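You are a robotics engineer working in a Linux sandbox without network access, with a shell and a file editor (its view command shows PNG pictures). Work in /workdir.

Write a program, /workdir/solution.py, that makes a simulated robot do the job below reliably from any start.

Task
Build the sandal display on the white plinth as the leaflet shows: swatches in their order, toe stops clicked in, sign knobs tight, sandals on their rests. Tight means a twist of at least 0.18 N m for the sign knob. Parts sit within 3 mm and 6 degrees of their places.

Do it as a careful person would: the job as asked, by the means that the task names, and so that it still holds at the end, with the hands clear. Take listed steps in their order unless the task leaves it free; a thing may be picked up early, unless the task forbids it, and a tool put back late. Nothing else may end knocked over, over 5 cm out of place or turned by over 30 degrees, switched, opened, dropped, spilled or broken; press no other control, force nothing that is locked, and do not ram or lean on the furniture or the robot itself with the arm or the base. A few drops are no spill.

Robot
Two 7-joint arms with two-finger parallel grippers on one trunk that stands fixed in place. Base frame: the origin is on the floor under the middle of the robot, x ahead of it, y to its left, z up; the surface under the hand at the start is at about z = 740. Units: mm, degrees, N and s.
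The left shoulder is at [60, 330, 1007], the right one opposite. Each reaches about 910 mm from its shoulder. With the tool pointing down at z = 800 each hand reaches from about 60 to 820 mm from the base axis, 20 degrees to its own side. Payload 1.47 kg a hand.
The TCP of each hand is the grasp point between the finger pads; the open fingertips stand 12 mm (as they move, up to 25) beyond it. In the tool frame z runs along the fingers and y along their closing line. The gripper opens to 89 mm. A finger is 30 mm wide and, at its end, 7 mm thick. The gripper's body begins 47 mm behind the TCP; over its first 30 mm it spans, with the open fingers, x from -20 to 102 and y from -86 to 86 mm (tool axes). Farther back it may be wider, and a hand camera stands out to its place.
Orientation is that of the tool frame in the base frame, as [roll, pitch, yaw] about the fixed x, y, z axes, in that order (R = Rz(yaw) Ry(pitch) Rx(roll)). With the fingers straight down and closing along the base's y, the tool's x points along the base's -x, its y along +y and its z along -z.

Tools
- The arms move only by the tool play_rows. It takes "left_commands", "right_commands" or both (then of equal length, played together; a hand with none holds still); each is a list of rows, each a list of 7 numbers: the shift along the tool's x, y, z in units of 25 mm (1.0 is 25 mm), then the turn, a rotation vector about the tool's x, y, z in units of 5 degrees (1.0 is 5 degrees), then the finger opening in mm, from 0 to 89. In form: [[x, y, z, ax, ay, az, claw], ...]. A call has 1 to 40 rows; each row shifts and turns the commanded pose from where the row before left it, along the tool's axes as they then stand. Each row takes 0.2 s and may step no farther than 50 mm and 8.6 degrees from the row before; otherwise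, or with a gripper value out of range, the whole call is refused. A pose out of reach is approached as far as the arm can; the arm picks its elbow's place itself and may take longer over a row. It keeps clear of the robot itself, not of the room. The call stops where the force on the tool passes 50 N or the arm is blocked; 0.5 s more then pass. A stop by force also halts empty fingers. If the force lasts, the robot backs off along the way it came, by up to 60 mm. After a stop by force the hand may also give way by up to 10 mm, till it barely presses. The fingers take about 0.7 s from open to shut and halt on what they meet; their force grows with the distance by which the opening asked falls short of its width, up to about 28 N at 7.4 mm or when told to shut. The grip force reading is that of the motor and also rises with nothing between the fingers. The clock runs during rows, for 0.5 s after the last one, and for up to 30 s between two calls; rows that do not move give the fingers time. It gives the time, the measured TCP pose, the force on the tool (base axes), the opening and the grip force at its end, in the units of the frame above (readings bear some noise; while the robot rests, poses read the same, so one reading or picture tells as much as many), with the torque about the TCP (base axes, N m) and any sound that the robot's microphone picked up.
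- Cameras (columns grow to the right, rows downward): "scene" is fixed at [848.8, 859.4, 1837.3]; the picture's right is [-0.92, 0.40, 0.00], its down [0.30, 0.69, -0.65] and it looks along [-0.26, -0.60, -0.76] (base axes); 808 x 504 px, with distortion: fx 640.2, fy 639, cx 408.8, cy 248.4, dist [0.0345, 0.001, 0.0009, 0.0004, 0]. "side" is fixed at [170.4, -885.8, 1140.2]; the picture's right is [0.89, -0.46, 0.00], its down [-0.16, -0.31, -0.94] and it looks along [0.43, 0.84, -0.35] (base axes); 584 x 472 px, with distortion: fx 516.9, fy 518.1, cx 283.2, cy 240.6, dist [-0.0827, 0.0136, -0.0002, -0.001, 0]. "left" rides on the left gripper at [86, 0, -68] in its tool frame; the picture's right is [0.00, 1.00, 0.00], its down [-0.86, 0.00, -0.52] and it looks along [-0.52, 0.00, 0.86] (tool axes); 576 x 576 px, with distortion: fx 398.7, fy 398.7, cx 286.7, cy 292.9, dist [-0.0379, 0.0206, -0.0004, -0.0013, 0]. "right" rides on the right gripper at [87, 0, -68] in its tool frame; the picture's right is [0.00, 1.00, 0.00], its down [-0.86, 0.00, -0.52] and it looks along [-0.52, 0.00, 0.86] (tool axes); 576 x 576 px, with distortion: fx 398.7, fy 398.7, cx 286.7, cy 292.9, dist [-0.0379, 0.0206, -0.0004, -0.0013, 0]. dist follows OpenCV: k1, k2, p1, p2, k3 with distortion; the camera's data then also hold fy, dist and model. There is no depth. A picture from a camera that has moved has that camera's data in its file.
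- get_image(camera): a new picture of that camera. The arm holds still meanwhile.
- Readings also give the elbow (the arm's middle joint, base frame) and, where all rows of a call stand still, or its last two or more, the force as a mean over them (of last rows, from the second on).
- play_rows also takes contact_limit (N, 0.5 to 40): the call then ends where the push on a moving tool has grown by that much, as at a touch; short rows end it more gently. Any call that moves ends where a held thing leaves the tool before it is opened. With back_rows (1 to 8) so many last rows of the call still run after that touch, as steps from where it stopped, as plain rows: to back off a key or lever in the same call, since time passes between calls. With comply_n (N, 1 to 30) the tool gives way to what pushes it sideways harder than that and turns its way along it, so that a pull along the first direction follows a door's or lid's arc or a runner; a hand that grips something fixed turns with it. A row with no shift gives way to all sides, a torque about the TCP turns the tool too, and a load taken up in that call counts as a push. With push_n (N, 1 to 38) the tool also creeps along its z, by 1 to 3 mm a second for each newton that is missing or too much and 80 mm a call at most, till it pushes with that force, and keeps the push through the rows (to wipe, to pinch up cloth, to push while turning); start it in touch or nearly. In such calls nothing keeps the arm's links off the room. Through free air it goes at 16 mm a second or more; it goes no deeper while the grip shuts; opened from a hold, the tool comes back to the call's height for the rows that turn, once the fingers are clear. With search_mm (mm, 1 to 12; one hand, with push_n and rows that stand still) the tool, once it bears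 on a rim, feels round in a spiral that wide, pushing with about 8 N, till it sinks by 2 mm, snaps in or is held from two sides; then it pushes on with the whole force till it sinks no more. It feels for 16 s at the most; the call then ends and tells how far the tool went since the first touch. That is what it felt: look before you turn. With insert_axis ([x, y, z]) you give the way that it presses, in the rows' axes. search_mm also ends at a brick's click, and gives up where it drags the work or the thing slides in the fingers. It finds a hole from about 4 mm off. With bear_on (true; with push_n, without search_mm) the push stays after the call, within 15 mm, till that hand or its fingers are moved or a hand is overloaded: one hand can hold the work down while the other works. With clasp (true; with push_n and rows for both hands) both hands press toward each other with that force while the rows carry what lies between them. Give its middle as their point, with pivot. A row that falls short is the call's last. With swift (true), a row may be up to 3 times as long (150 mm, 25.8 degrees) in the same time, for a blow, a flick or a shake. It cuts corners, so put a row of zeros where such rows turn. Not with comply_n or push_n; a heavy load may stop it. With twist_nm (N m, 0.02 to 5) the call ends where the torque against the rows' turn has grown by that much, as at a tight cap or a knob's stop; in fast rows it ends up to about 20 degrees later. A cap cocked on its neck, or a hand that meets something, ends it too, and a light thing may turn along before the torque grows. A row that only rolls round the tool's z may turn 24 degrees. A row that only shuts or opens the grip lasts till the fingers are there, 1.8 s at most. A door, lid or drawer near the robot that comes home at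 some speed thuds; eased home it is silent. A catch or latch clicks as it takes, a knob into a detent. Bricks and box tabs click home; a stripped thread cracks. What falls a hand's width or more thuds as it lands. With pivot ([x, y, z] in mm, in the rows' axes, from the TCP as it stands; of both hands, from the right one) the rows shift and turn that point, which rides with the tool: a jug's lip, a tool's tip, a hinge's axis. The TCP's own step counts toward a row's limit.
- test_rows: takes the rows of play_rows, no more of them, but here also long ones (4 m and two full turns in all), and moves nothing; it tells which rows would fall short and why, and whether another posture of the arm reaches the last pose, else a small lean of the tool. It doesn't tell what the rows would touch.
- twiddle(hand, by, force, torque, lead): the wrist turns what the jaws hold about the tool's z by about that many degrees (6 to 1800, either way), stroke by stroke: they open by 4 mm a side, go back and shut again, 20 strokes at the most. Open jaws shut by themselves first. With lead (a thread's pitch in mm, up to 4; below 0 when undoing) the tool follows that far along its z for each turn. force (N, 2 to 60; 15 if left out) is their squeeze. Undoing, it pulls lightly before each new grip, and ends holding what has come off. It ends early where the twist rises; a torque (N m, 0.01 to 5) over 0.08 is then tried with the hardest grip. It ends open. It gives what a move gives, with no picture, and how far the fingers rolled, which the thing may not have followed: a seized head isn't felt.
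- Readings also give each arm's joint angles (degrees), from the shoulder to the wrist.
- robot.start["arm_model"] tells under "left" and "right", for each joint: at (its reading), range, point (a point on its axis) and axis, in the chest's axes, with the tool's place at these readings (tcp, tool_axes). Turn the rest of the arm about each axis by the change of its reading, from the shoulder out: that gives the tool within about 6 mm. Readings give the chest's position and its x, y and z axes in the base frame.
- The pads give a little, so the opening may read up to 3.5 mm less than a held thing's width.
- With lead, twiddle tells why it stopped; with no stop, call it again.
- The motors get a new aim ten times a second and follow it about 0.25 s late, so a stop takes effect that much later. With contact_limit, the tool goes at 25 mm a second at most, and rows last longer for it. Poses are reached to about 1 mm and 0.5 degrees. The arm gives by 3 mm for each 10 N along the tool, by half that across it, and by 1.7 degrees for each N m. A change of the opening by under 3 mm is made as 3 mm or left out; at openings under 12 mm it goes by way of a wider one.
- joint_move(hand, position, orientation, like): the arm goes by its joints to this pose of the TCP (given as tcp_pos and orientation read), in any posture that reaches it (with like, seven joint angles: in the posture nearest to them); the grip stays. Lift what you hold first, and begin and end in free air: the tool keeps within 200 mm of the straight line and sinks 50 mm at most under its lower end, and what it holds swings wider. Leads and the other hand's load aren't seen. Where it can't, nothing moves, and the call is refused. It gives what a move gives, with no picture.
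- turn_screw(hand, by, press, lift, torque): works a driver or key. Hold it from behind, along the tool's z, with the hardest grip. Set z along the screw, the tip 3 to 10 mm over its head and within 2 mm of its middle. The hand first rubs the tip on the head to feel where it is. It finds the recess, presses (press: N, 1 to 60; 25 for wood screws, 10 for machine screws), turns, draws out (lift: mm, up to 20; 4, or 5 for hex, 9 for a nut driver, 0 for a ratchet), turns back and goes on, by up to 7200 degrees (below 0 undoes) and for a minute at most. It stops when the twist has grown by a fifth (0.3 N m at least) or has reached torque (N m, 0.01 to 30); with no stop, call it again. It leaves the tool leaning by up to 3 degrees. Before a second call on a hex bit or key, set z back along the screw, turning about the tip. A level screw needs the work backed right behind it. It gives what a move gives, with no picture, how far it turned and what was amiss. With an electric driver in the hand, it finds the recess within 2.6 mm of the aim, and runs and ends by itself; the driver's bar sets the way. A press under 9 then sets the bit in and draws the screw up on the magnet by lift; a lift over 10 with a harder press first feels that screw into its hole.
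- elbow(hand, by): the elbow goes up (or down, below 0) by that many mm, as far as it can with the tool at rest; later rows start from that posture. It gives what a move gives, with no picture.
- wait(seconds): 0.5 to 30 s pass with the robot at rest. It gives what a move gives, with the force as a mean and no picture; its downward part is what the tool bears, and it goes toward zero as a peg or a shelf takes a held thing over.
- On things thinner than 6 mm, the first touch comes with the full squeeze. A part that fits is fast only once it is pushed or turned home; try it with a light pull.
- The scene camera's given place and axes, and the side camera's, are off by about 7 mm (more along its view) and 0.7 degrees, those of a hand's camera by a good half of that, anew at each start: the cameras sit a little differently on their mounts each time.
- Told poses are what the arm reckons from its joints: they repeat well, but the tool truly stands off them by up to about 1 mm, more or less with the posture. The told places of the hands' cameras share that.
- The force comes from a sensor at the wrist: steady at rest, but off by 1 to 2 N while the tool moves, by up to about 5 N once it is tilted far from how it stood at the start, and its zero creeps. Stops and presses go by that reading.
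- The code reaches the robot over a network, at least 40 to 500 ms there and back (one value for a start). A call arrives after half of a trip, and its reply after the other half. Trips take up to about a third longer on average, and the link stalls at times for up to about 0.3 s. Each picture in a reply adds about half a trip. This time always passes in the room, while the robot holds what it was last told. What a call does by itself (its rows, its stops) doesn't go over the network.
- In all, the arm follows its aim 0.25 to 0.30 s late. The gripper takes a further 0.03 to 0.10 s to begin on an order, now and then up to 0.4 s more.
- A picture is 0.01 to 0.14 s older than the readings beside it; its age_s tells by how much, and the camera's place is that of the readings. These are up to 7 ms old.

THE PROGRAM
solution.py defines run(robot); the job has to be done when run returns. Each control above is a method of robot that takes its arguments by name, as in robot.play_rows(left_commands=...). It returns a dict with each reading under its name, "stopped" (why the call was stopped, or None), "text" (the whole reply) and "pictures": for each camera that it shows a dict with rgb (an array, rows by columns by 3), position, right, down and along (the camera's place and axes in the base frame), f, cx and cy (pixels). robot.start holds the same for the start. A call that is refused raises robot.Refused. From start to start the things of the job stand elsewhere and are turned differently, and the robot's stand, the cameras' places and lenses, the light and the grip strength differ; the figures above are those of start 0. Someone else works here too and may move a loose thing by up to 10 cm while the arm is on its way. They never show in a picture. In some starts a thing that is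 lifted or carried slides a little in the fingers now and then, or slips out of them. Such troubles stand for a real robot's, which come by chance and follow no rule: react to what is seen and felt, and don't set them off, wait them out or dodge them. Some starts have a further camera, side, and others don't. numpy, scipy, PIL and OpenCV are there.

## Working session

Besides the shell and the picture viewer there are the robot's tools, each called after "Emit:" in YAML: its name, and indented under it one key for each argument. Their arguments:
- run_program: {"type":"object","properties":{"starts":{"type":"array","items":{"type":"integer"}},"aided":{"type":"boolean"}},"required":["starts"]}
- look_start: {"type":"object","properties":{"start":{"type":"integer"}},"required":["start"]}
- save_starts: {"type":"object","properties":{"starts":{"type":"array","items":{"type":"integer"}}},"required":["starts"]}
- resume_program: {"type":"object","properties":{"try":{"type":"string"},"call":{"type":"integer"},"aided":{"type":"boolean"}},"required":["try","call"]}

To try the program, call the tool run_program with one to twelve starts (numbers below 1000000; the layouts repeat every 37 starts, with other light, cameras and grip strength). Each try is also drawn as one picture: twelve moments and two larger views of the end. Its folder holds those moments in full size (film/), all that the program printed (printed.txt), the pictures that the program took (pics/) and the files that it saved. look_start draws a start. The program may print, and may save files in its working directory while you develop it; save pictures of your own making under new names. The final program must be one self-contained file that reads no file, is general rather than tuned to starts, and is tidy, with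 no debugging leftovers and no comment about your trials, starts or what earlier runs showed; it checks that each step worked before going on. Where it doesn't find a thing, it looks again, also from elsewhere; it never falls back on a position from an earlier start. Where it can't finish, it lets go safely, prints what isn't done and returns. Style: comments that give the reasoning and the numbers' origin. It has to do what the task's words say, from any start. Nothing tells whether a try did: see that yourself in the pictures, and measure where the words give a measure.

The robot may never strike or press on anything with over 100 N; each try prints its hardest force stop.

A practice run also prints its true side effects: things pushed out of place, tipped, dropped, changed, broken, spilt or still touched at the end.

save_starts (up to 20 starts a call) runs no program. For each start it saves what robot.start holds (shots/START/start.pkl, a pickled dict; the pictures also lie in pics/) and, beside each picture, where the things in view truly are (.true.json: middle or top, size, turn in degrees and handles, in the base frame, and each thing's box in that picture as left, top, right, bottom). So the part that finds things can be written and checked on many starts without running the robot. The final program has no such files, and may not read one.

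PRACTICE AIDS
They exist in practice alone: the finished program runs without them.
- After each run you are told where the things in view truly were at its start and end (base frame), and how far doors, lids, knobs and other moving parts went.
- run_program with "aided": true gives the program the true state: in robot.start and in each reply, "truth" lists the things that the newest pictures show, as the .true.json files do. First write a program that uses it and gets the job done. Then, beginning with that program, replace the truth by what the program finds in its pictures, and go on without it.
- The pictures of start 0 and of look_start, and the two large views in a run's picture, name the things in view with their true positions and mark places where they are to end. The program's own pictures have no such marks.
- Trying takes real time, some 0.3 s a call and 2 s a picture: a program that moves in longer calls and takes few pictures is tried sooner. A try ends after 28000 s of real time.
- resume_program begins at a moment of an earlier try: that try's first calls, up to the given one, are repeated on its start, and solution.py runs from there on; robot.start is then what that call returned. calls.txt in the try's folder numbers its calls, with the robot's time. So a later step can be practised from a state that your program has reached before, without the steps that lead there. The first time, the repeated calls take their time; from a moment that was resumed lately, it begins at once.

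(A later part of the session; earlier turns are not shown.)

```bash
cd /workdir; cat src/h_bench.py
```

```text
# ----------------------------------------------------------------------------------------------
# The bench: what is known to stand where, and how to look at it.
# ----------------------------------------------------------------------------------------------

TABLE_HEIGHT = 740.0                   # as the task states it
WHOLE_TABLE = ((-210, 345), (-600, 500))


class Bench:
    def __init__(self, robot):
        self.link = Link(robot)
        self.arms = self.left, self.right = [Arm(self.link, name, self.surroundings) for name in ('left', 'right')]
        self.plinth, self.fixtures = plinth_shape(), fixture_boxes()
        self.kit = None
        self.parts = []
        # Till they are seen, the leaflet may be anywhere behind the board, and the parts anywhere on it.
        self.leaflet = box((0, 250), (-280, 390), (-20, 330), pose((220, 0, -20), spin(Y * 30)))
        self.unseen = np.vstack([box((-220, 300), (-500, 500), (-40, 50)),
                                 box((-60, 100), (380, 440), (0, 195)), box((-60, 100), (-440, -380), (0, 195))])

    def other(self, arm):
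        return self.right if arm is self.left else self.left

    def nearer(self, point):
        """The arm for a place; the one that is already at work keeps it if the place is near the middle."""
        return min(self.arms, key=lambda arm: np.linalg.norm(point - arm.shoulder) + 60 * self.parked(arm))

    def things(self, without=()):
        """Boxes of all that stands on the table."""
        boxes = [moved(self.fixtures, self.kit)]
        boxes += [part.boxes() for part in self.parts if part.pose is not None and part not in without]
        return np.vstack(boxes)

    def surroundings(self, without=()):
        if self.kit is None:
            return box((200, 1500), (-1500, 1500), (0, TABLE_HEIGHT + 215))
        # Other people's things begin 80 mm beyond the board's right edge: small cubes, then taller ones.
        zones = np.vstack([self.leaflet, self.unseen, box((105, 290), (-700, -517), (-40, 3)),
                           box((-300, 600), (-1200, -700), (-40, 200))])
        boxes = [self.things(without), moved(zones, self.kit)]
        # A fallen part may stand in a seat again, or lean on something near the place of its fall.
        for part in self.parts:
            boxes += [moved(part.shape.boxes, T) for T in part.seats]
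            if part.seats and part.pose is None:
                half, foot = 0.6 * part.shape.size.max(), (*part.lost_at[:2], self.kit[2, 3])
                boxes.append(box((-half, half), (-half, half), (-40, half), pose(foot)))
        return np.vstack(boxes)

    def obstacles(self, arm, without=()):
        return np.vstack([self.surroundings(without), grown(self.other(arm).own_boxes(), 10)])

    def way_to(self, arm, T, opening=None, tries=0):
        start, obstacles, hand = arm.stance(), self.obstacles(arm), arm.hand()
        for goal in arm.stances(T):
            ends = start, goal, hand, hand if opening is None else hand_boxes(opening), obstacles
            way = arm.route(*ends) or arm.detour(*ends, tries)
            if way and arm.reaches(way):
                return way
        return None

    def go(self, arm, T, opening=None):
        way = self.way_to(arm, T, opening, 1000)
        if not way:
            self.unwind(arm)
            way = self.way_to(arm, T, opening, 2000)
        if not way:
            raise Trouble(f'the {arm.name} arm finds no free way')
        arm.follow(way, opening)

    def unwind(self, arm):
        """To an easy posture, high over the arm's own side, from which most ways are open."""
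        here = arm.stance()
        for out, up in ((430, 60), (380, 130), (480, 0)):
            place = arm.shoulder + out * unit((here.p - arm.shoulder) * (1, 1, 0)) + Z * up
            heading = arm.bearing(place) + np.clip(here.heading - arm.bearing(here.p), -90, 90)
            way = self.way_to(arm, pose(place, tool_axes(heading)), tries=600)
            if way:
                return arm.follow(way)
        log('no unwind')  #DEV

    def berth_of(self, arm):
        """Out to its own side and high up, where the other arm has the whole plinth."""
        return arm.shoulder + (250, arm.side * 260, 90)

    def parked(self, arm):
        return np.linalg.norm(arm.tool()[:3, 3] - self.berth_of(arm)) < 30

    def park(self, arm):
        place = self.berth_of(arm)
        for attempt in range(2):
            if self.parked(arm):
                return
            here = arm.stance()
            roll = np.clip(here.heading - arm.bearing(here.p), -120, 120)
            for turn in (roll, 0, -roll):
                way = self.way_to(arm, pose(place, tool_axes(arm.bearing(place) + turn)))
                if way:
                    return arm.follow(way)
            self.unwind(arm)
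        raise Trouble(f'the {arm.name} arm finds no way aside')

    def use(self, arm):
        if not self.other(arm).part:
            self.park(self.other(arm))
        return arm

    def discount(self, views, without=()):
        """Make the views pass over the edges of all that is known."""
        things = [(part.shape, part.pose) for part in self.parts if part.pose is not None and part not in without]
        for view in views:
            view.discount(things, *(moved(boxes, self.kit) for boxes in (self.fixtures[1:], TABLE_TOP, self.leaflet)))

    def snap(self, arm):
        view = arm.view()
        view.others = self.other(arm).own_boxes()
        keep(view, arm, self)  #DEV
        return view

    def look(self, arm, points, distance, prefer=None, without=(), leans=(-20, 0, 20, 40)):
        """A picture of some points from about that distance.

        prefer(sight, tools) gives further costs, in seconds, for the lines of sight on offer."""
        points = np.atleast_2d(points)
        middle = (points.min(0) + points.max(0)) / 2
        rolls, leans, scales = np.reshape(np.meshgrid(np.arange(-165, 166, 22), leans, (1, 1.25, 1.6, 2)), (3, -1))
        axes = tool_axes(arm.bearing(middle) + rolls, leans)
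        sight = axes @ CAMERA[:3, 2]
        tools = pose(middle - sight * (distance * scales)[:, None] - axes @ CAMERA[:3, 3], axes)
        gaps, strain = arm.room(tools, hand_boxes(WIDE_OPEN), self.obstacles(arm))
        cost = 4 * strain + 12 * (scales - 1) + np.where(gaps < 13, np.inf, 0)
        cost += prefer(sight, tools) if prefer else 0
        here, things = arm.stance(), grown(self.things(without), -1) if self.kit is not None else ()
        for k in np.nonzero(np.isfinite(cost))[0]:
            eye = apply(tools[k], CAMERA[:3, 3])
            cost[k] += 25 * np.mean(ray_lengths(eye, points - eye, things) < 1)
            cost[k] += 0.6 * here.seconds_to(Stance.near(tools[k], arm.bearing(middle) + rolls[k]))
        for attempt in range(16):
            k = cost.argmin()
            way = np.isfinite(cost[k]) and self.way_to(arm, tools[k], WIDE_OPEN)
            if way:
                arm.follow(way, WIDE_OPEN)
                return self.snap(arm)
            cost += 6 * (np.linalg.norm(spin_of(axes[k].T @ axes), axis=1) < 30)
            cost[k] = np.inf
            if attempt == 7:
                self.unwind(arm)
        raise Trouble(f'the {arm.name} arm finds no place to look from')

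    def find_kit(self):
        """Find the plinth, learn from it how the hands' cameras truly sit, and survey the board."""
        height = TABLE_HEIGHT - TABLE_Z
        first = [View(self.link.robot.start['pictures'][arm.name], arm.told(), arm.width(), arm.seat)
                 for arm in self.arms]
        kit = find_plinth(self.plinth, first, height)
        for arm, x in ((self.left, 500), (self.right, 500), (self.left, 650), (self.right, 400)):
            if kit is None:
                first.append(self.look(self.use(arm), (x, 60 * arm.side, height), 480, leans=(10, 25, 40)))
                kit = find_plinth(self.plinth, first[::-1], height)
        if kit is None:
            raise Trouble('the plinth was not found')
        self.kit, views, touches = kit, [], []
        for arm in self.arms:
            self.use(arm)
            rolls = np.array([-140, -70, 0, 70, 140])
            if arm.stance().heading > arm.bearing(kit[:3, 3]):
                rolls = rolls[::-1]
            own = []
            for roll, lean in zip(rolls, (10, 45, -5, 40, 15)):
                wanted = tool_axes(arm.bearing(kit[:3, 3]) + roll, lean)
                own.append(self.look(arm, kit[:3, 3], 330, leans=(-5, 10, 25, 45), prefer=lambda sight, tools: (
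                    np.linalg.norm(spin_of(wanted.T @ tools[:, :3, :3]), axis=1))))
            arm.seat.white = white_of(own, self.kit)
            self.kit, found = calibrate(self.plinth, self.kit, own, self.fixtures, False)
            if np.median(found) < 0.4:
                raise Trouble(f'the {arm.name} camera does not show the plinth well enough')
            touches.append(self.touch_plinth(arm))
            views += self.survey(arm) + own
        self.kit[2, 3] = np.mean(touches)
        for arm, touch in zip(self.arms, touches):
            arm.seat.offset[2] = self.kit[2, 3] - touch
        for view in views:
            view.update()
        # The survey sees the plinth from far aside, which tells its turn from that of the cameras.
        for _ in range(2):
            self.kit = calibrate(self.plinth, self.kit, views, self.fixtures, True)[0]
        log('kit', self.kit[:3, 3], round(yaw_of(self.kit), 2), touches, [arm.seat.offset for arm in self.arms])  #DEV
        return views

    def touch_plinth(self, arm):
        """The height of the plinth's top as this arm reckons it, by a light touch of the fingertips."""
        spot, opening = apply(self.kit, (-70, 0, 0)), 40.0
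        here = arm.stance()
        heading = arm.bearing(spot) + np.clip(here.heading - arm.bearing(here.p), -120, 120)
        self.go(arm, pose(spot + Z * 110, tool_axes(heading)), opening)
        arm.straight_to(pose(spot + Z * (fingertip(opening) + 10), tool_axes(heading)))
        if not arm.shift(Z * -22, mm=1.5, contact_limit=3)['stopped']:
            raise Trouble('the plinth is not where it was seen')
        height = arm.told()[2, 3] - fingertip(arm.width())
        arm.shift(Z * 100)
        return height

    def survey(self, arm):
        """Four pictures of the arm's half of the board, each slanted another way."""
        views = []
        for x, y, slant in ((-130, 370, (0.15, -0.1)), (-40, 330, (-0.3, 0.35)), (70, 340, (0.35, 0.3)), (170, 330, (0, -0.1))):
            wanted = unit((slant[0], slant[1] * arm.side, -1))
            views.append(self.look(arm, apply(self.kit, (x, y * arm.side, BOARD_Z)), 400, leans=(0, 15, 30, 45),
                                   prefer=lambda sight, tools: 0.4 * angle(sight, wanted)))
        return views

    def read_leaflet(self):
        """Find where the leaflet stands, and read the swatches' order, far to near, from its plan."""
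        shape, views = leaflet_shape(), []

        def facing(sight, tools):
            return 0.5 * angle(sight, (0.8, 0, -0.6))

        def best(poses, doubt, reaches):
            return max((fit(shape, T, views, (), doubt, reaches) for T in poses), key=lambda result: result[1])

        for arm, y in ((self.right, 0), (self.left, 60), (self.right, -80)):
            views.append(self.look(self.use(arm), apply(self.kit, (300, y, 70)), 400, facing, leans=(-40, -25, -10)))
            # Its long lines tell distance and turn wherever it stands sideways; that is scanned next.
            T = best([self.kit @ pose((x, 0, TABLE_Z + 3), spin(Z * yaw)) for x in range(205, 311, 15)
                      for yaw in range(-12, 13, 4)], ON_SURFACE, (12, 7, 3))[0]
            T = best([T @ pose(Y * aside) for aside in range(-240, 241, 6)], ON_SURFACE, (5, 3))[0]
            T, share, _ = best([T], (9, 9, 2, 1, 2, 5), (6, 4, 3, 2, 2))
            log('leaflet', (inverse(self.kit) @ T)[:3, 3], yaw_of(T), share)  #DEV
            if share > 0.5:
                self.leaflet = grown(moved(shape.boxes, inverse(self.kit) @ T), 5)
                view = self.look(arm, apply(T, on_leaflet(0.77, 0.15)), 200, facing, leans=(-40, -25, -10, 5))
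                order = swatch_order(view, fit(shape, T, [view], (), (2, 2, 1, 0.3, 0.3, 0.3), (6, 4, 3, 2, 2))[0])
                if order:
                    return order
        raise Trouble('the leaflet could not be read')

    def spot(self, parts, views):
        """Give those of the parts a pose that the views show at a place not taken by another."""
        offers, things = [], self.things()
        for shape in {part.shape for part in parts}:
            alike = [part for part in parts if part.shape is shape]
            count = 8 if alike[0].colour == 'black' else 2 + len(alike)
            offers += [(share, T, shape) for share, T in sightings(alike[0], views, self.kit, things, WHOLE_TABLE, count)]
        for share, T, shape in sorted(offers, key=lambda offer: -offer[0]):
            waiting = [part for part in parts if part.shape is shape and part.pose is None]
            if waiting and share > 0.3 and self.vacant(shape, T):
                waiting[0].pose, waiting[0].sure = T, False
                log('spot', waiting[0].name, share, self.where(waiting[0]))  #DEV

    def where(self, part):  #DEV
        return apply(inverse(self.kit), part.middle()).round(1), round(part.tilt(), 1), round(yaw_of(part.pose), 1), truth_error(part)  #DEV

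    def vacant(self, shape, T):
        others = [part.boxes() for part in self.parts if part.pose is not None]
        return not others or clearance(grown(moved(shape.boxes, T), -5)[None], np.vstack(others))[0] > 0

    def searches(self, part):
        """Ever wider searches, as pictures and the area to scan: round the place of loss, then the whole table."""
        if part.lost_at is not None:
            x, y, _ = apply(inverse(self.kit), part.lost_at)
            point, views = apply(self.kit, (x, y, BOARD_Z)), []
            for distance in (380, 300):
                for _ in range(3):
                    views.append(self.look(self.use(self.nearer(point)), point, distance, from_new_side(views, 40),
                                           leans=(-15, 0, 15, 30, 45)))
                yield views, ((x - 240, x + 240), (y - 240, y + 240))
        for arm in sorted(self.arms, key=self.parked):
            for y in (330, 90):
                views = []
                for x in (-110, 190, -50, 130, 40):
                    views.append(self.look(self.use(arm), apply(self.kit, (x, y * arm.side, BOARD_Z)), 400,
                                           from_new_side(views, 35), leans=(-15, 0, 15, 30, 45)))
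                yield views, (WHOLE_TABLE[0], (y * arm.side - 260, y * arm.side + 260))

    def confirm(self, part, view, doubt=STANDING, more=0.0):
        """Whether a picture shows the part about where it is thought to be; if so, refine its pose.

        One picture tells little along its line of sight, so the part's height is mostly kept."""
        T, share, length = fit(part.shape, part.pose, [view], self.things([part]), doubt, (12, 8, 5, 3, 2, 2))
        log('confirm', part.name, share, length, (T - part.pose)[:3, 3], spin_of(T[:3, :3] @ part.pose[:3, :3].T))  #DEV
        show(part, T, view, self, 'confirm %.2f' % share)  #DEV
        if share < part.proof + more or length < 60:
            return False
        part.pose = T
        return True

    def close_look(self, part, views):
        points = apply(part.pose, part.shape.middle + np.vstack([np.eye(3), -np.eye(3)]) * part.shape.size * 0.3)
        distance = 150 + 0.65 * part.shape.size.max()
        views.append(self.look(self.use(self.nearer(part.middle())), points, distance, from_new_side(views, 45), [part]))

    def examine(self, part):
        """Close pictures from several sides tell the part's pose, and that it is this part.

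        The dark parts are told apart here: a place that shows another one is handed over to it."""
        views, x, y = [], *apply(inverse(self.kit), part.middle())[:2]
        reach = 45 + part.shape.size.max() / 2
        area = ((x - reach, x + reach), (y - reach, y + reach))
        rivals = {other.shape: other for other in self.parts if other.colour == part.colour == 'black' and not other.sure}
        self.close_look(part, views)
        for _ in range(4):
            self.close_look(part, views)
            near = [other for other in self.parts if other.pose is not None and other.colour == part.colour == 'black'
                    and np.linalg.norm(other.middle() - part.middle()) < 20]
            things = self.things(near + [part])
            if not part.colour:
                self.discount([view for view in views if view.news is None], [part])
            T, share, length = fit(part.shape, part.pose, views, things, (8, 8, 3, 6, 6, 8))
            offers = [(share * min(1.0, length / 200) + 0.02, T, part)]
            if part.colour and (share < 0.5 or not part.sure):
                for kind in {**rivals, part.shape: part}.values():
                    offers += [(share, T, kind) for share, T in sightings(kind, views, self.kit, things, area, 2)
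                               if np.linalg.norm(apply(T, kind.shape.middle) - part.middle()) < 30]
            share, T, kind = max(offers, key=lambda offer: offer[0])
            log('examine', part.name, [(k.name, round(s, 2), round(angle(P[:3, 2], Z))) for s, P, k in offers])  #DEV
            for view in views[-2:]: show(kind, T, view, self, 'examine %.2f' % share)  #DEV
            if share < kind.proof:
                if len(views) < 3:
                    continue
                return False
            if kind is not part:
                self.hand_over(kind.shape, T)
                return False
            if part.sure or not part.doubles:
                break
            poses = [T] + [T @ double for double in part.doubles]
            # Parts come upright unless they have toppled, so that pose needs less proof.
            scores = [part.evidence(P, views, things) + 25 * (P[2, 2] > 0.8) for P in poses]
            part.pose = T = fit(part.shape, poses[np.argmax(scores)], views, things, reaches=(4, 3, 2, 2))[0]
            log('doubles', np.round(scores))  #DEV
            if np.diff(np.sort(scores))[-1] > 22:
                break
        part.pose, part.sure, part.seats = levelled(T, part), True, []
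        log('located', part.name, self.where(part))  #DEV
        return True

    def hand_over(self, shape, T):
        """One of the parts of this shape that has not been seen from close by is at T."""
        unsure = [part for part in self.parts if part.shape is shape and not part.sure]
        if unsure:
            part = min(unsure, key=lambda p: 0 if p.pose is None else np.linalg.norm((p.pose - T)[:3, 3]))
            part.pose = T

    def locate(self, part):
        """Make sure where a part is: by a close look where it is thought to be, or else at what a search turns up."""
        if part.pose is not None:
            if self.examine(part):
                return
            part.lose(part.middle())
        for views, area in self.searches(part):
            self.discount(views)
            offers = sightings(part, views, self.kit, self.things(), area, 6 if part.colour == 'black' else 3, fallen=True)
            log('search', part.name, [(round(share, 2), apply(inverse(self.kit) @ T, part.shape.middle).round()) for share, T in offers[:4]])  #DEV
            tried = []
            for share, T in offers:
                point = apply(T, part.shape.middle)
                new = all(np.linalg.norm(point - other) > part.shape.size.max() / 2 for other in tried)
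                if new and len(tried) < 3 and share > 0.27 and self.vacant(part.shape, T):
                    tried.append(point)
                    part.pose = T
                    if self.examine(part):
                        return
                    part.pose = None
        raise Lost(f'the {part.name} was not found')

    def check_plinth(self):
        """The board is loose. If it has been pushed, all that stands on it has gone along; returns that motion."""
        views, arm = [], self.use(min(self.arms, key=self.parked))
        for _ in range(2):
            views.append(self.look(arm, self.kit[:3, 3], 380, from_new_side(views, 40), leans=(0, 15, 30, 45)))
        things = self.things()[3:]
        starts = [self.kit] + [T for T in [find_plinth(self.plinth, views, self.kit[2, 3])] if T is not None]
        T, share, _ = max((fit(self.plinth, T, views, things, ON_SURFACE, (16, 10, 5, 3, 2, 2)) for T in starts),
                          key=lambda result: result[1])
        motion = T @ inverse(self.kit)
        log('plinth', round(share, 2), (T - self.kit)[:3, 3], round(yaw_of(motion), 2))  #DEV
        if share > max(0.3, 0.08 + fit(self.plinth, self.kit, views, things, (0.1,) * 6, (2,))[1]) and (
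                np.linalg.norm((T - self.kit)[:3, 3]) > 1.5 or abs(yaw_of(motion)) > 0.5):
            for part in self.parts:
                if part.pose is not None and floor_height(*apply(inverse(self.kit), part.middle())[:2]) > TABLE_Z:
                    part.pose = motion @ part.pose
                part.seats = [motion @ seat for seat in part.seats]
            self.leaflet, self.kit = moved(self.leaflet, inverse(T) @ self.kit), T
            return motion
        return np.eye(4)


def swatch_order(view, leaflet):
    """The colours of the five dots in the leaflet's plan, or None if they are not clear.

    Only the dots' differences from their mean count, so cast, exposure and blur drop out."""
    dots = apply(leaflet, on_leaflet(0.7225, np.linspace(0.1937, 0.0567, 5)))
    seen, known = (np.log(rgb + 6) - np.log(rgb + 6).mean(0) for rgb in (
        view.sample(view.picture(), view.project(dots)[None])[0], np.array(list(PRINTED.values()), float)))
    order = linear_sum_assignment(-seen @ known.T)[1]
    likeness = np.corrcoef(seen.ravel(), known[order].ravel())[0, 1]
    log('order', order, likeness)  #DEV
    return [list(PRINTED)[k] for k in order] if likeness > 0.85 and view.shows(dots).all() else None


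def from_new_side(views, degrees):
    """A preference for lines of sight that are steep, yet that far from all earlier ones."""
    def prefer(sight, tools):
        short = sum(np.maximum(degrees - angle(sight, view.camera[:3, 2]), 0) for view in views)
        return 0.4 * short + 0.08 * np.maximum(angle(sight, -Z) - (35 if views else 0), 0)
    return prefer


def levelled(T, part):
    """A round part that lies or leans, turned about its own axis so that its y is level."""
    if part.turns < 24 or angle(T[:3, 2], Z) < 4:
        return T
    return T @ pose(R=spin(Z * np.degrees(np.arctan2(T[2, 1], T[2, 0]))))
```

```bash
cd /workdir; sed -n 1,260p src/i_porter.py
```

```text
# ----------------------------------------------------------------------------------------------
# Carrying: choosing a grip that suits both ends of the way, picking up, and setting in.
# ----------------------------------------------------------------------------------------------

APPROACH = 45.0        # back along the fingers; from there the hand camera has the part in mid-picture
HOVER = 14.0           # between a carried part and the mouth of its seat
TOUCH = 3.5            # N; the force reading wavers by up to 2 N while the tool moves


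class Place:
    """Where a part is to go: equally good poses, in the base frame or on another part, its base.

    It goes in along its z by depth. Where it is wobbly, rubbing round on the rim would shift the seat
    or swivel the part in the fingers; where it yields, not even a touch is felt. A fine fit is only
    tried from upright. Once in, the part is shifted by nudge, in its own axes; settles is how it sinks
    when it is let go, and lean how many degrees it may then be off (the task allows 6)."""

    onward, in_air = 0.0, False

    def __init__(self, poses, depth=0.0, base=None, wobbly=False, yields=False, fine=False, nudge=None,
                 settles=np.eye(4), lean=5.5):
        self.poses, self.depth, self.base, self.wobbly, self.yields = poses, depth, base, wobbly, yields
        self.fine, self.nudge, self.settles, self.lean = fine, nudge, settles, lean

    def goals(self):
        return self.base.pose @ self.poses if self.base else self.poses

    def go_along(self, motion):
        if not self.base:
            self.poses = motion @ self.poses

    def has(self, part):
        """The task allows 3 mm. In a seat, all that counts is that the part is down in it."""
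        goal = self.goals()[0] @ self.settles
        off, turn = part.miss(goal)
        proud = (part.middle() - apply(goal, part.shape.middle))[2]
        log('miss', part.name, round(off, 1), round(proud, 1), round(turn, 1), truth_error(part))  #DEV
        return off < (4.5 if self.depth else 2.8) and proud < 2.5 and turn < self.lean


class Stopover(Place):
    """Poses at which a part can be gripped anew: lying somewhere, or in mid-air by the other hand.

    onward is what the rest of the way then costs, for each arm that brings it, pose and grip."""

    def __init__(self, poses, onward=0.0, in_air=False):
        super().__init__(poses)
        self.onward, self.in_air = onward, in_air


def stand_off(arm, tools, hand, obstacles):
    """For each tool pose, the shift to where it is approached from, and whether that is free.

    That is back along the fingers, or straight up where the arm cannot reach so far back."""
    back = -APPROACH * tools[:, :3, 2]
    back[np.isinf(Posture(arm.shoulder, shifted(tools, back)).strain())] = APPROACH * Z
    gaps, strain = arm.room(shifted(tools, back), hand, obstacles)
    return back, (gaps > 2.5) & np.isfinite(strain)


class Prices:
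    """For each pose of a part and each of some grips: the tool's pose, heading and stand-off, how far
    the fingers can open there, and a cost in seconds. slacks are openings beyond the part, with costs."""

    def __init__(self, arm, holds, tools, slacks, obstacles):
        self.tools = tools
        widths, size = np.array([grip.width for grip in holds]), self.tools.shape[:2]
        posture = Posture(arm.shoulder, self.tools.reshape(-1, 4, 4))
        self.heading = arm.bearing(self.tools[..., :3, 3]) + posture.roll.reshape(size)
        self.cost, self.opening, self.back = np.full(size, np.inf), np.zeros(size), np.zeros(size + (3,))
        strain = posture.strain().reshape(size)
        for width, (slack, extra) in itertools.product(set(widths), slacks):
            todo = np.isfinite(strain) & (self.tools[..., 2, 2] < 0.1) & (widths == width) & np.isinf(self.cost)
            gaps = np.zeros(size)
            gaps[todo] = arm.room(self.tools[todo], hand_boxes(width, width + slack), obstacles)[0]
            todo &= gaps > 1.8
            self.back[todo], free = stand_off(arm, self.tools[todo], hand_boxes(width + slack), obstacles)
            self.cost[todo] = np.where(free, (extra + 8 * strain + 2 * ramp(gaps, 6, 1.8))[todo], np.inf)
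            self.opening[todo] = width + slack

    def like(self, i, k):
        """Which entries have the tool turned within 25 degrees of that entry's."""
        return np.einsum('...ij,ij', self.tools[..., :3, :3], self.tools[i, k, :3, :3]) > 1 + 2 * np.cos(np.radians(25))


class Errand:
    """One planned pick and place."""

    def __init__(self, arm, part, grip, opening, way, back, place, choice):
        self.arm, self.part, self.grip, self.opening, self.way, self.back = arm, part, grip, opening, way, back
        self.place, self.choice = place, choice


def way_in(goal, depth):
    """The direction out of a seat; on a flat top that is simply up."""
    return goal[:3, 2] if depth else Z


def cheapest(costs, count):
    order = np.argsort(costs)[:count]
    return order[np.isfinite(costs[order])]


class Porter(Bench):
    def taking(self, part, poses, holds):
        """Each arm's prices for gripping the part at some poses."""
        tools = poses[:, None] @ np.array([grip.closing_in for grip in holds])
        obstacles = [self.surroundings([part])] + [grown(arm.own_boxes(), 10) for arm in self.arms if arm.part]
        return [Prices(arm, holds, tools, () if arm.part else ((16, 0), (8, 4)), np.vstack(obstacles)) for arm in self.arms]

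    def giving(self, part, place):
        """Each arm's prices for setting the part in, and for each goal the shift to where it hovers first."""
        tools = place.goals()[:, None] @ np.array([grip.tool for grip in part.grips])
        above = np.array([way_in(goal, place.depth) for goal in place.goals()]) * (place.depth + HOVER)
        giving = [Prices(arm, part.grips, tools, ((10, 0),), self.surroundings([part])) for arm in self.arms]
        for arm, prices in zip(self.arms, giving):
            hovering = Posture(arm.shoulder, shifted(tools, above[:, None]).reshape(-1, 4, 4))
            prices.cost += 4 * hovering.strain().reshape(tools.shape[:2]) + [grip.cost for grip in part.grips]
        return giving, above

    def plan(self, part, place, limit=np.inf):
        """The cheapest errand that brings a part to a place, or None."""
        starts = part.pose @ part.alike()
        taking, (giving, above) = self.taking(part, starts, part.grips), self.giving(part, place)
        # The hand turns by 40 degrees a second, and a change of arms takes a few seconds.
        total = np.array([(a.cost + np.abs(a.heading - arm.stance().heading) / 80 + 4 * self.parked(arm))[:, None]
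                          + b.cost + np.abs(a.heading[:, None] - b.heading) / 40
                          for arm, a, b in zip(self.arms, taking, giving)]) + place.onward
        for attempt in range(16):
            side, i, j, k = np.unravel_index(total.argmin(), total.shape)
            if not total[side, i, j, k] < limit:
                return None
            arm, grip, opening = self.use(self.arms[side]), part.grips[k], taking[side].opening[i, k]
            if attempt == 8:
                self.unwind(arm)
            pick, put, back = taking[side].tools[i, k], giving[side].tools[j, k], taking[side].back[i, k]
            tries = 200 if attempt > 2 else 0
            way = self.way_to(arm, shifted(pick, back), opening, tries)
            log('plan', part.name, arm.name, round(total[side, i, j, k], 1), 'grip', grip.width, grip.tool[:3, 3], round(angle(grip.tool[:3, 2], -Z)), 'open', opening, 'headings', round(taking[side].heading[i, k]), round(giving[side].heading[j, k]), 'way', bool(way))  #DEV
            if not way:
                total[side] += 6 * taking[side].like(i, k)[:, None]
                total[side, i, :, k] = np.inf
            elif self.can_carry(arm, part, grip, way, pick, put, above[j], tries):
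                part.pose = starts[i]
                return Errand(arm, part, grip, opening, way, back, place, j)
            else:
                total[side] += 6 * giving[side].like(j, k)
                total[side, i, j, k] = np.inf
        return None

    def can_carry(self, arm, part, grip, way, pick, put, above, tries):
        obstacles = self.surroundings([part]) if self.other(arm).part else self.obstacles(arm, [part])
        hand = np.vstack([hand_boxes(grip.width), moved(part.shape.boxes, inverse(grip.tool))])
        lift = self.lift_needed(arm, pick, hand, obstacles)
        passed = np.array([shifted(pick, (way[-1].p - pick[:3, 3]) / 2), shifted(put, above / 2), backed(put, APPROACH / 2)])
        if lift is None or arm.room(passed, hand_boxes(grip.width + 8), obstacles)[0].min() < 1.5:
            log('  no lift or passage', lift)  #DEV
            return False
        down = Stance.near(pick, way[-1].heading)
        for hover in arm.stances(shifted(put, above)):
            ends = down.at(down.p + Z * lift), hover, hand, hand, obstacles
            onward = arm.route(*ends) or arm.detour(*ends, tries)
            if onward and arm.reaches(way + [down] + onward + [hover.at(put[:3, 3])]):
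                return True
        log('  no onward', bool(onward))  #DEV
        return False

    @staticmethod
    def lift_needed(arm, tool, hand, obstacles):
        """How far the hand must rise till its load is out of any hole and clear of its neighbours."""
        heights = np.arange(15, 140, 5.0)
        clear = arm.room(shifted(tool, heights[:, None] * Z), hand, obstacles)[0] >= 7
        return heights[clear.argmax()] if clear.any() else None

    def resting_poses(self, part, lie, goal):
        """Poses at up to three free, flat spots on the way to the goal."""
        body = (corners(part.shape.boxes).reshape(-1, 3) - part.shape.middle) @ lie.T
        reach = np.linalg.norm(body[:, :2], axis=1).max()
        x, y = np.mgrid[-150:320:15, -450:451:15].reshape(2, -1)
        floor = floor_height(x, y)
        flat = np.all([floor_height(x + u, y + v) == floor for u, v, _ in oblong(reach + 8, reach + 8, 0)], axis=0)
        spots = self.kit @ pose(np.c_[x, y, floor][flat])
        hollows = moved(np.vstack([box((-140, 75), (108, 136), (0, 6)), box((-145, -119), (-140, -88), (0, 6))]), self.kit)
        room = clearance(moved(box((-reach, reach), (-reach, reach), (30, 110)), spots), self.surroundings([part]))
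        room = np.minimum(room, clearance(moved(box((-reach, reach), (-reach, reach), (4, 30)), spots),
                                          np.vstack([self.surroundings([part])[3:], hollows])))
        points, ends = spots[:, :3, 3], (part.middle(), goal[:3, 3])
        far = np.max([np.linalg.norm(points - self.arms[int(end[1] < 0)].shoulder, axis=1) for end in ends], axis=0)
        cost = np.maximum(far, 560) + 0.2 * sum(np.linalg.norm(points - end, axis=1) for end in ends) - 8 * room
        cost[(room < 10) | (np.linalg.norm(points - ends[0], axis=1) < 40)] = np.inf
        poses, turns = [], spin(np.arange(0, 360, 15)[:, None] * Z)
        while len(poses) < 3 and np.isfinite(cost).any():
            point = points[cost.argmin()]
            poses.append(pose(point - Z * body[:, 2].min(), turns @ lie) @ pose(-part.shape.middle))
            cost[np.linalg.norm(points - point, axis=1) < 70] = np.inf
        return np.reshape(poses, (-1, 4, 4))

    def last_grips(self, part, place):
        """For each arm, the best 20 of the grips that can set the part in, and their costs."""
        costs = [prices.cost.min(0) for prices in self.giving(part, place)[0]]
        return [([part.grips[k] for k in cheapest(cost, 20)], cost[cheapest(cost, 20)]) for cost in costs]

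    def lying_stopover(self, part, place):
        """Where a bar, which does not stand by itself, can be laid so that it can be taken at a slant."""
        poses = self.resting_poses(part, spin(Y * 90), place.goals()[0])
        poses = (poses[:, None] @ pose(R=spin([UP, Z * 180])))
        onward = np.full(len(poses), np.inf)
        for side, (holds, costs) in enumerate(self.last_grips(part, place)):
            if holds:
                prices = self.taking(part, poses.reshape(-1, 4, 4), holds)[side]
                onward = np.minimum(onward, (prices.cost + costs).reshape(len(poses), -1).min(1))
        return Stopover(poses.reshape(-1, 4, 4), np.repeat(onward, 2)[:, None])

    def meeting(self, part, place):
        """Poses in mid-air, tried at random, in which the other hand can take the part as it needs it."""
        def strains(arm, tools):
            strain = Posture(arm.shoulder, tools.reshape(-1, 4, 4)).strain().reshape(tools.shape[:-2])
            return np.where(tools[..., 2, 2] < 0.05, 8 * strain + 2 * tools[..., 2, 2], np.inf)

        def sweep(grip, tool):
            """What the hand takes up as it comes to a grip or leaves it."""
            return np.vstack([moved(hand_boxes(grip.width, grip.width + 16), backed(tool, mm)) for mm in (0, APPROACH)])

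        dice = np.random.default_rng(int(self.link.reading['t']))
        points = dice.uniform((360, -160, self.kit[2, 3] + 170), (500, 160, self.kit[2, 3] + 300), (1500, 3))
        poses = pose(points, Rotation.random(len(points), dice).as_matrix()) @ pose(-part.shape.middle)
        firsts, lasts = self.taking(part, part.pose @ part.alike(), part.grips), self.last_grips(part, place)
        offers = []
        for side, giver in enumerate(self.arms):
            taker, (holds, costs) = self.other(giver), lasts[1 - side]
            takes = [(grip, turn @ grip.tool, cost) for turn in part.alike()[::max(1, part.turns // 4)]
                     for grip, cost in zip(holds, costs)]
            if not takes:
                continue
            hands = np.array([sweep(grip, tool) for grip, tool, _ in takes])
            tools = poses[:, None] @ np.array([tool for _, tool, _ in takes])
            onward = strains(taker, tools) + strains(taker, backed(tools, APPROACH)) + [cost for *_, cost in takes]
            for k in cheapest(firsts[side].cost.min(0) + [grip.cost for grip in part.grips], 30):
                grip = part.grips[k]
                apart = np.where(clearance(hands, sweep(grip, grip.tool)) > 16, onward, np.inf)
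                for j in cheapest(apart.min(1) + strains(giver, poses @ grip.tool), 3):
                    bodies = [arm.body(tool, HAND_BOXES) for arm, tool in (
                        (giver, poses[j] @ grip.tool), (taker, backed(tools[j, apart[j].argmin()], APPROACH / 2)))]
                    if clearance(bodies[0][None], bodies[1])[0] > 24:
                        offers.append((side, poses[j], k, apart[j].min()))
        onward = np.full((2, 1, len(offers), len(part.grips)), np.inf)
        for j, (side, _, k, cost) in enumerate(offers):
            onward[side, 0, j, k] = cost
        log('meeting offers', len(offers))  #DEV
        return Stopover(np.array([offer[1] for offer in offers]), onward, in_air=True)

    def next_errand(self, part, place, regripped):
        """Straight to the place if that is easy; else by way of a stopover, where it is gripped anew."""
        def choices():
            if not (place.fine and part.tilt() > 10):
                yield place, np.inf if regripped or not part.stands else 28
            if part.stands:
                yield Stopover(self.resting_poses(part, np.eye(3), place.goals()[0])), np.inf
```

```bash
cd /workdir; sed -n 260,490p src/i_porter.py
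```

```text
                yield Stopover(self.resting_poses(part, np.eye(3), place.goals()[0])), np.inf
                yield place, np.inf
                yield Stopover(self.resting_poses(part, spin(Y * 90), place.goals()[0])), np.inf
            elif part.turns > 2:
                yield self.lying_stopover(part, place), np.inf
            if part.shape.size.max() > 100:
                yield self.meeting(part, place), np.inf

        for stop_at, limit in choices():
            errand = len(stop_at.poses) and self.plan(part, stop_at, limit)
            if errand:
                return errand
        raise Trouble(f'no grip brings the {part.name} to its place')

    def close_in(self, errand):
        """Go to a part, see that it is still there, and shut the fingers on it."""
        arm, part, grip = errand.arm, errand.part, errand.grip
        arm.follow(errand.way, errand.opening)
        planned, part.sure = part.pose, False
        if not self.confirm(part, self.snap(arm), IN_A_HAND if self.other(arm).part else STANDING):
            raise Trouble(f'the {part.name} is not where it was')
        off, turn = part.miss(planned)
        if off > 6 or turn > 8:
            raise Trouble(f'the {part.name} has moved')
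        tool = part.pose @ grip.closing_in
        arm.settle(shifted(tool, errand.back), 1.0)
        if arm.straight_to(tool, mm=6, contact_limit=6)['stopped']:
            self.withdraw(arm)
            raise Trouble(f'the fingers met something at the {part.name}')
        arm.settle(tool, 0.8)
        arm.grip(0)
        log('gripped', part.name, arm.width(), grip.width, truth_error(part))  #DEV
        # The pads centre the part and turn it square; along them it stays where it was.
        arm.part, arm.span = part, grip.width
        arm.held = pose((inverse(arm.tool()) @ tool)[:3, 3] * (1, 0, 1)) @ inverse(grip.tool)
        if not arm.holds():
            self.let_go(arm, errand.opening)
            raise Trouble(f'the fingers did not get the {part.name}')

    def pick(self, errand):
        arm, part = errand.arm, errand.part
        self.close_in(errand)
        taken_from, part.pose = arm.tool() @ arm.held, None
        lift = self.lift_needed(arm, arm.tool(), arm.hand(), self.obstacles(arm)) or 60.0
        source = Place(taken_from[None], max(lift - 12, 0) if angle(taken_from[:3, 2], Z) < 8 else 0)
        arm.fallback, arm.seats = (source, 0), [taken_from] if source.depth else []
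        if arm.shift(Z * lift, mm=12)['stopped'] or not arm.holds():
            raise Trouble(f'the {part.name} did not come along')

    def pass_on(self, errand, place):
        """Hold the part out to the other hand; returns that hand's errand."""
        giver, part = errand.arm, errand.part
        self.go(giver, errand.place.goals()[errand.choice] @ inverse(giver.held))
        self.check_hold(giver, self.snap(giver))
        part.pose = giver.tool() @ giver.held
        errand = self.plan(part, place)
        if not errand:
            raise Trouble(f'the other hand cannot take the {part.name} over')
        self.close_in(errand)
        errand.arm.fallback, errand.arm.seats = (place, errand.choice), []
        self.let_go(giver, giver.span + 10)
        self.park(giver)
        part.pose = None
        return errand

    def check_hold(self, arm, view):
        """See whether the held part has slid down or swivelled between the pads, and if so, refit it.

        The hand camera sees it from one side only, so a part that seems in place is left as it is."""
        part, before = arm.part, view.tool @ arm.held
        if not arm.holds():
            raise Trouble(f'the {part.name} has slipped out')
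        (_, firm_share, _), (free, share, length) = (
            fit(part.shape, before, [view], (), doubt, reaches, view.tool[:3, :3]) for doubt, reaches in (
                ((0.3, 0.2, 0.3, 0.2, 0.3, 0.2), (6, 4, 3, 2, 2)), ((2, 0.2, 4, 0.2, 4, 0.2), (24, 16, 10, 5, 3, 2, 2))))
        shift = apply(before, part.shape.middle)[2] - apply(free, part.shape.middle)[2]
        swivel = np.linalg.norm(spin_of(free[:3, :3] @ before[:3, :3].T))
        slid = share > max(0.5, firm_share + 0.15) and length > 60 and (shift > 2 or swivel > 5)
        log('in hand', part.name, 'SLID' * int(slid), round(firm_share, 2), round(shift, 1), round(share, 2), round(length), view.tool[:3, :3].T @ (apply(free, part.shape.middle) - apply(before, part.shape.middle)), round(view.tool[:3, 1] @ spin_of(free[:3, :3] @ before[:3, :3].T), 1), truth_error(part, before), truth_error(part, free))  #DEV
        show(part, free, view, self, 'hand %.2f' % share)  #DEV
        DEV['views'][-1]['held'] = (part.name, arm.held) if 'DEV' in globals() else 0  #DEV
        if slid:
            arm.held = inverse(view.tool) @ free

    def put(self, arm, place, choice):
        """Carry the held part to a place, set it in and let go."""
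        part = arm.part
        arm.seats = arm.seats[:1] + ([place.goals()[0]] if place.depth else [])

        def aim():
            goal = place.goals()[choice]
            return goal @ inverse(arm.held), way_in(goal, place.depth)

        tool, axis = aim()
        self.go(arm, shifted(tool, axis * (place.depth + HOVER)))
        for _ in range(3):
            view = self.snap(arm)
            self.check_hold(arm, view)
            if place.base:
                view.others = np.vstack([view.others, moved(part.shape.boxes, view.tool @ arm.held)])
                self.confirm(place.base, view, place.base.play)
            tool, axis = aim()
            # A part may have slid in the fingers unseen, so it counts as in once it is well down.
            # The look after letting go decides, and a closer one if there is any doubt.
            short = self.lower(arm, tool, axis, place)
            if short < (min(0.55 * place.depth, 7) if place.depth else 9):
                goal = place.goals()[choice]
                if place.nudge is not None:
                    arm.shift(goal[:3, :3] @ place.nudge)
                self.let_go(arm, arm.span + 10)
                part.pose = goal @ place.settles
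                part.sure = short < 1.6 and self.confirm(part, self.snap(arm), more=0.14)
                return
            arm.straight_to(shifted(tool, axis * (place.depth + HOVER)), mm=12)
        raise Trouble(f'the {part.name} does not go into its place')

    def lower(self, arm, tool, axis, place):
        """Bring the tool down along the axis to a pose, feeling for the mouth of the seat.

        Returns how far the part stays short of its seat."""
        def short():
            return (arm.tool() - tool)[:3, 3] @ axis

        def descend(to, mm, limit=TOUCH):
            arm.shift(axis * (to - short()), mm, contact_limit=limit)
            if not arm.holds():
                raise Trouble(f'the {arm.part.name} has slipped out')

        def enters():
            descend(0 if place.yields else depth - 6, 1.5)
            log('  touch', round(short(), 1), 'of', depth, (arm.tool() - tool)[:3, 3], arm.read('contact_force'))  #DEV
            return short() < depth - 3 and not (place.yields and self.toe_height(arm, place.base) < level - 1.6)

        depth, mouth = place.depth, shifted(tool, axis * (place.depth + 4))
        arm.straight_to(mouth, mm=8, contact_limit=6)
        arm.settle(mouth)
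        level = self.toe_height(arm, place.base) if place.yields else None
        entered = enters() or not depth
        if place.wobbly:
            # Taps in rings, 1.3 mm apart: about the play of the pins in their holes.
            taps = list(np.vstack([ring(1.3 * k, 0, count=5 * k) for k in (1, 2, 3)]) @ spin(swing(Z, axis)).T)
            while taps and not entered:
                arm.shift(axis * (depth + 2.5 - short()))
                arm.settle(shifted(tool, axis * (depth + 2.5) + taps.pop(0)))
                entered = enters()
            if not entered:
                return depth
        elif not entered:
            # A chamfer leads the part in if the hand gives way; the spiral might drag the loose board.
            arm.press(-axis, 8, comply_n=2)
            log('  give', round(short(), 1), (arm.tool() - tool)[:3, 3])  #DEV
            if short() > depth - 3:
                arm.press(-axis, 9, search_mm=4)
                log('  search', round(short(), 1), (arm.tool() - tool)[:3, 3])  #DEV
        if depth > 6 and 1.5 < short() < depth - 3:
            descend(-3, 4 if depth > 12 else 1.5, 5)
            if short() > min(0.55 * depth, 7):
                arm.press(-axis, 11, search_mm=1.5)
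        log('  seated', round(short(), 1), (arm.tool() - tool)[:3, 3], arm.read('contact_force'))  #DEV
        return short()

    def toe_height(self, arm, base):
        """A rest's toe gives way to 2 N, so only a picture tells that a pin has missed its hole."""
        view = self.snap(arm)
        view.others = np.vstack([view.others, moved(arm.part.shape.boxes, view.tool @ arm.held)])
        T, share, _ = fit(base.shape, base.pose, [view], self.things([base]), (0.2, 0.5, 1, 0.5, 3, 1), (16, 10, 5, 3, 2, 2))
        log('  toe', round(share, 2), apply(T, TOE_HOLE) - apply(base.pose, TOE_HOLE))  #DEV
        show(base, T, view, self, 'toe %.2f' % share)  #DEV
        if share < base.proof:
            raise Trouble(f'the {base.name} is not where it was')
        return apply(T, TOE_HOLE)[2]

    def let_go(self, arm, opening):
        arm.part.pose, arm.part = arm.tool() @ arm.held, None
        arm.grip(max(opening, 14))             # under 12 mm the fingers go by way of a wider opening
        self.withdraw(arm)

    @staticmethod
    def withdraw(arm):
        tool = arm.tool()
        arm.straight_to(shifted(tool, stand_off(arm, tool[None], arm.hand(), ())[0][0]), mm=20)

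    def recover(self):
        """After trouble: put back what is still held, and note where anything else was lost."""
        for arm in self.arms:
            if arm.part and arm.holds():
                try:
                    self.use(arm)
                    arm.part.pose = None
                    arm.shift(Z * (self.lift_needed(arm, arm.tool(), arm.hand(), self.obstacles(arm)) or 30), mm=12)
                    self.put(arm, *arm.fallback)
                except Trouble:
                    log('could not put back')  #DEV
            if arm.part:
                part, at = arm.part, apply(arm.tool() @ arm.held, arm.part.shape.middle)
                if arm.holds():
                    arm.shift(Z * -300, mm=5, contact_limit=TOUCH)
                self.let_go(arm, arm.span + 16)
                part.lose(at, arm.seats)

    def bring(self, part, place):
        """Find a part, carry it to its place and see it there; after any trouble, look and try again."""
        regripped, failures = False, 0
        for _ in range(12):
            try:
                if not part.sure:
                    self.locate(part)
                if place.has(part):
                    return
                errand = self.next_errand(part, place, regripped)
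                self.pick(errand)
                if errand.place.in_air:
                    errand = self.pass_on(errand, place)
                self.put(errand.arm, errand.place, errand.choice)
                regripped = part.tilt() < 10
            except Trouble as trouble:
                log('TROUBLE', trouble)  #DEV
                self.recover()
                failures += 3 if isinstance(trouble, Lost) else 1
                if failures > 5:
                    raise
                if failures % 2 == 0:
                    place.go_along(self.check_plinth())
        raise Trouble(f'the {part.name} does not stay in its place')
```

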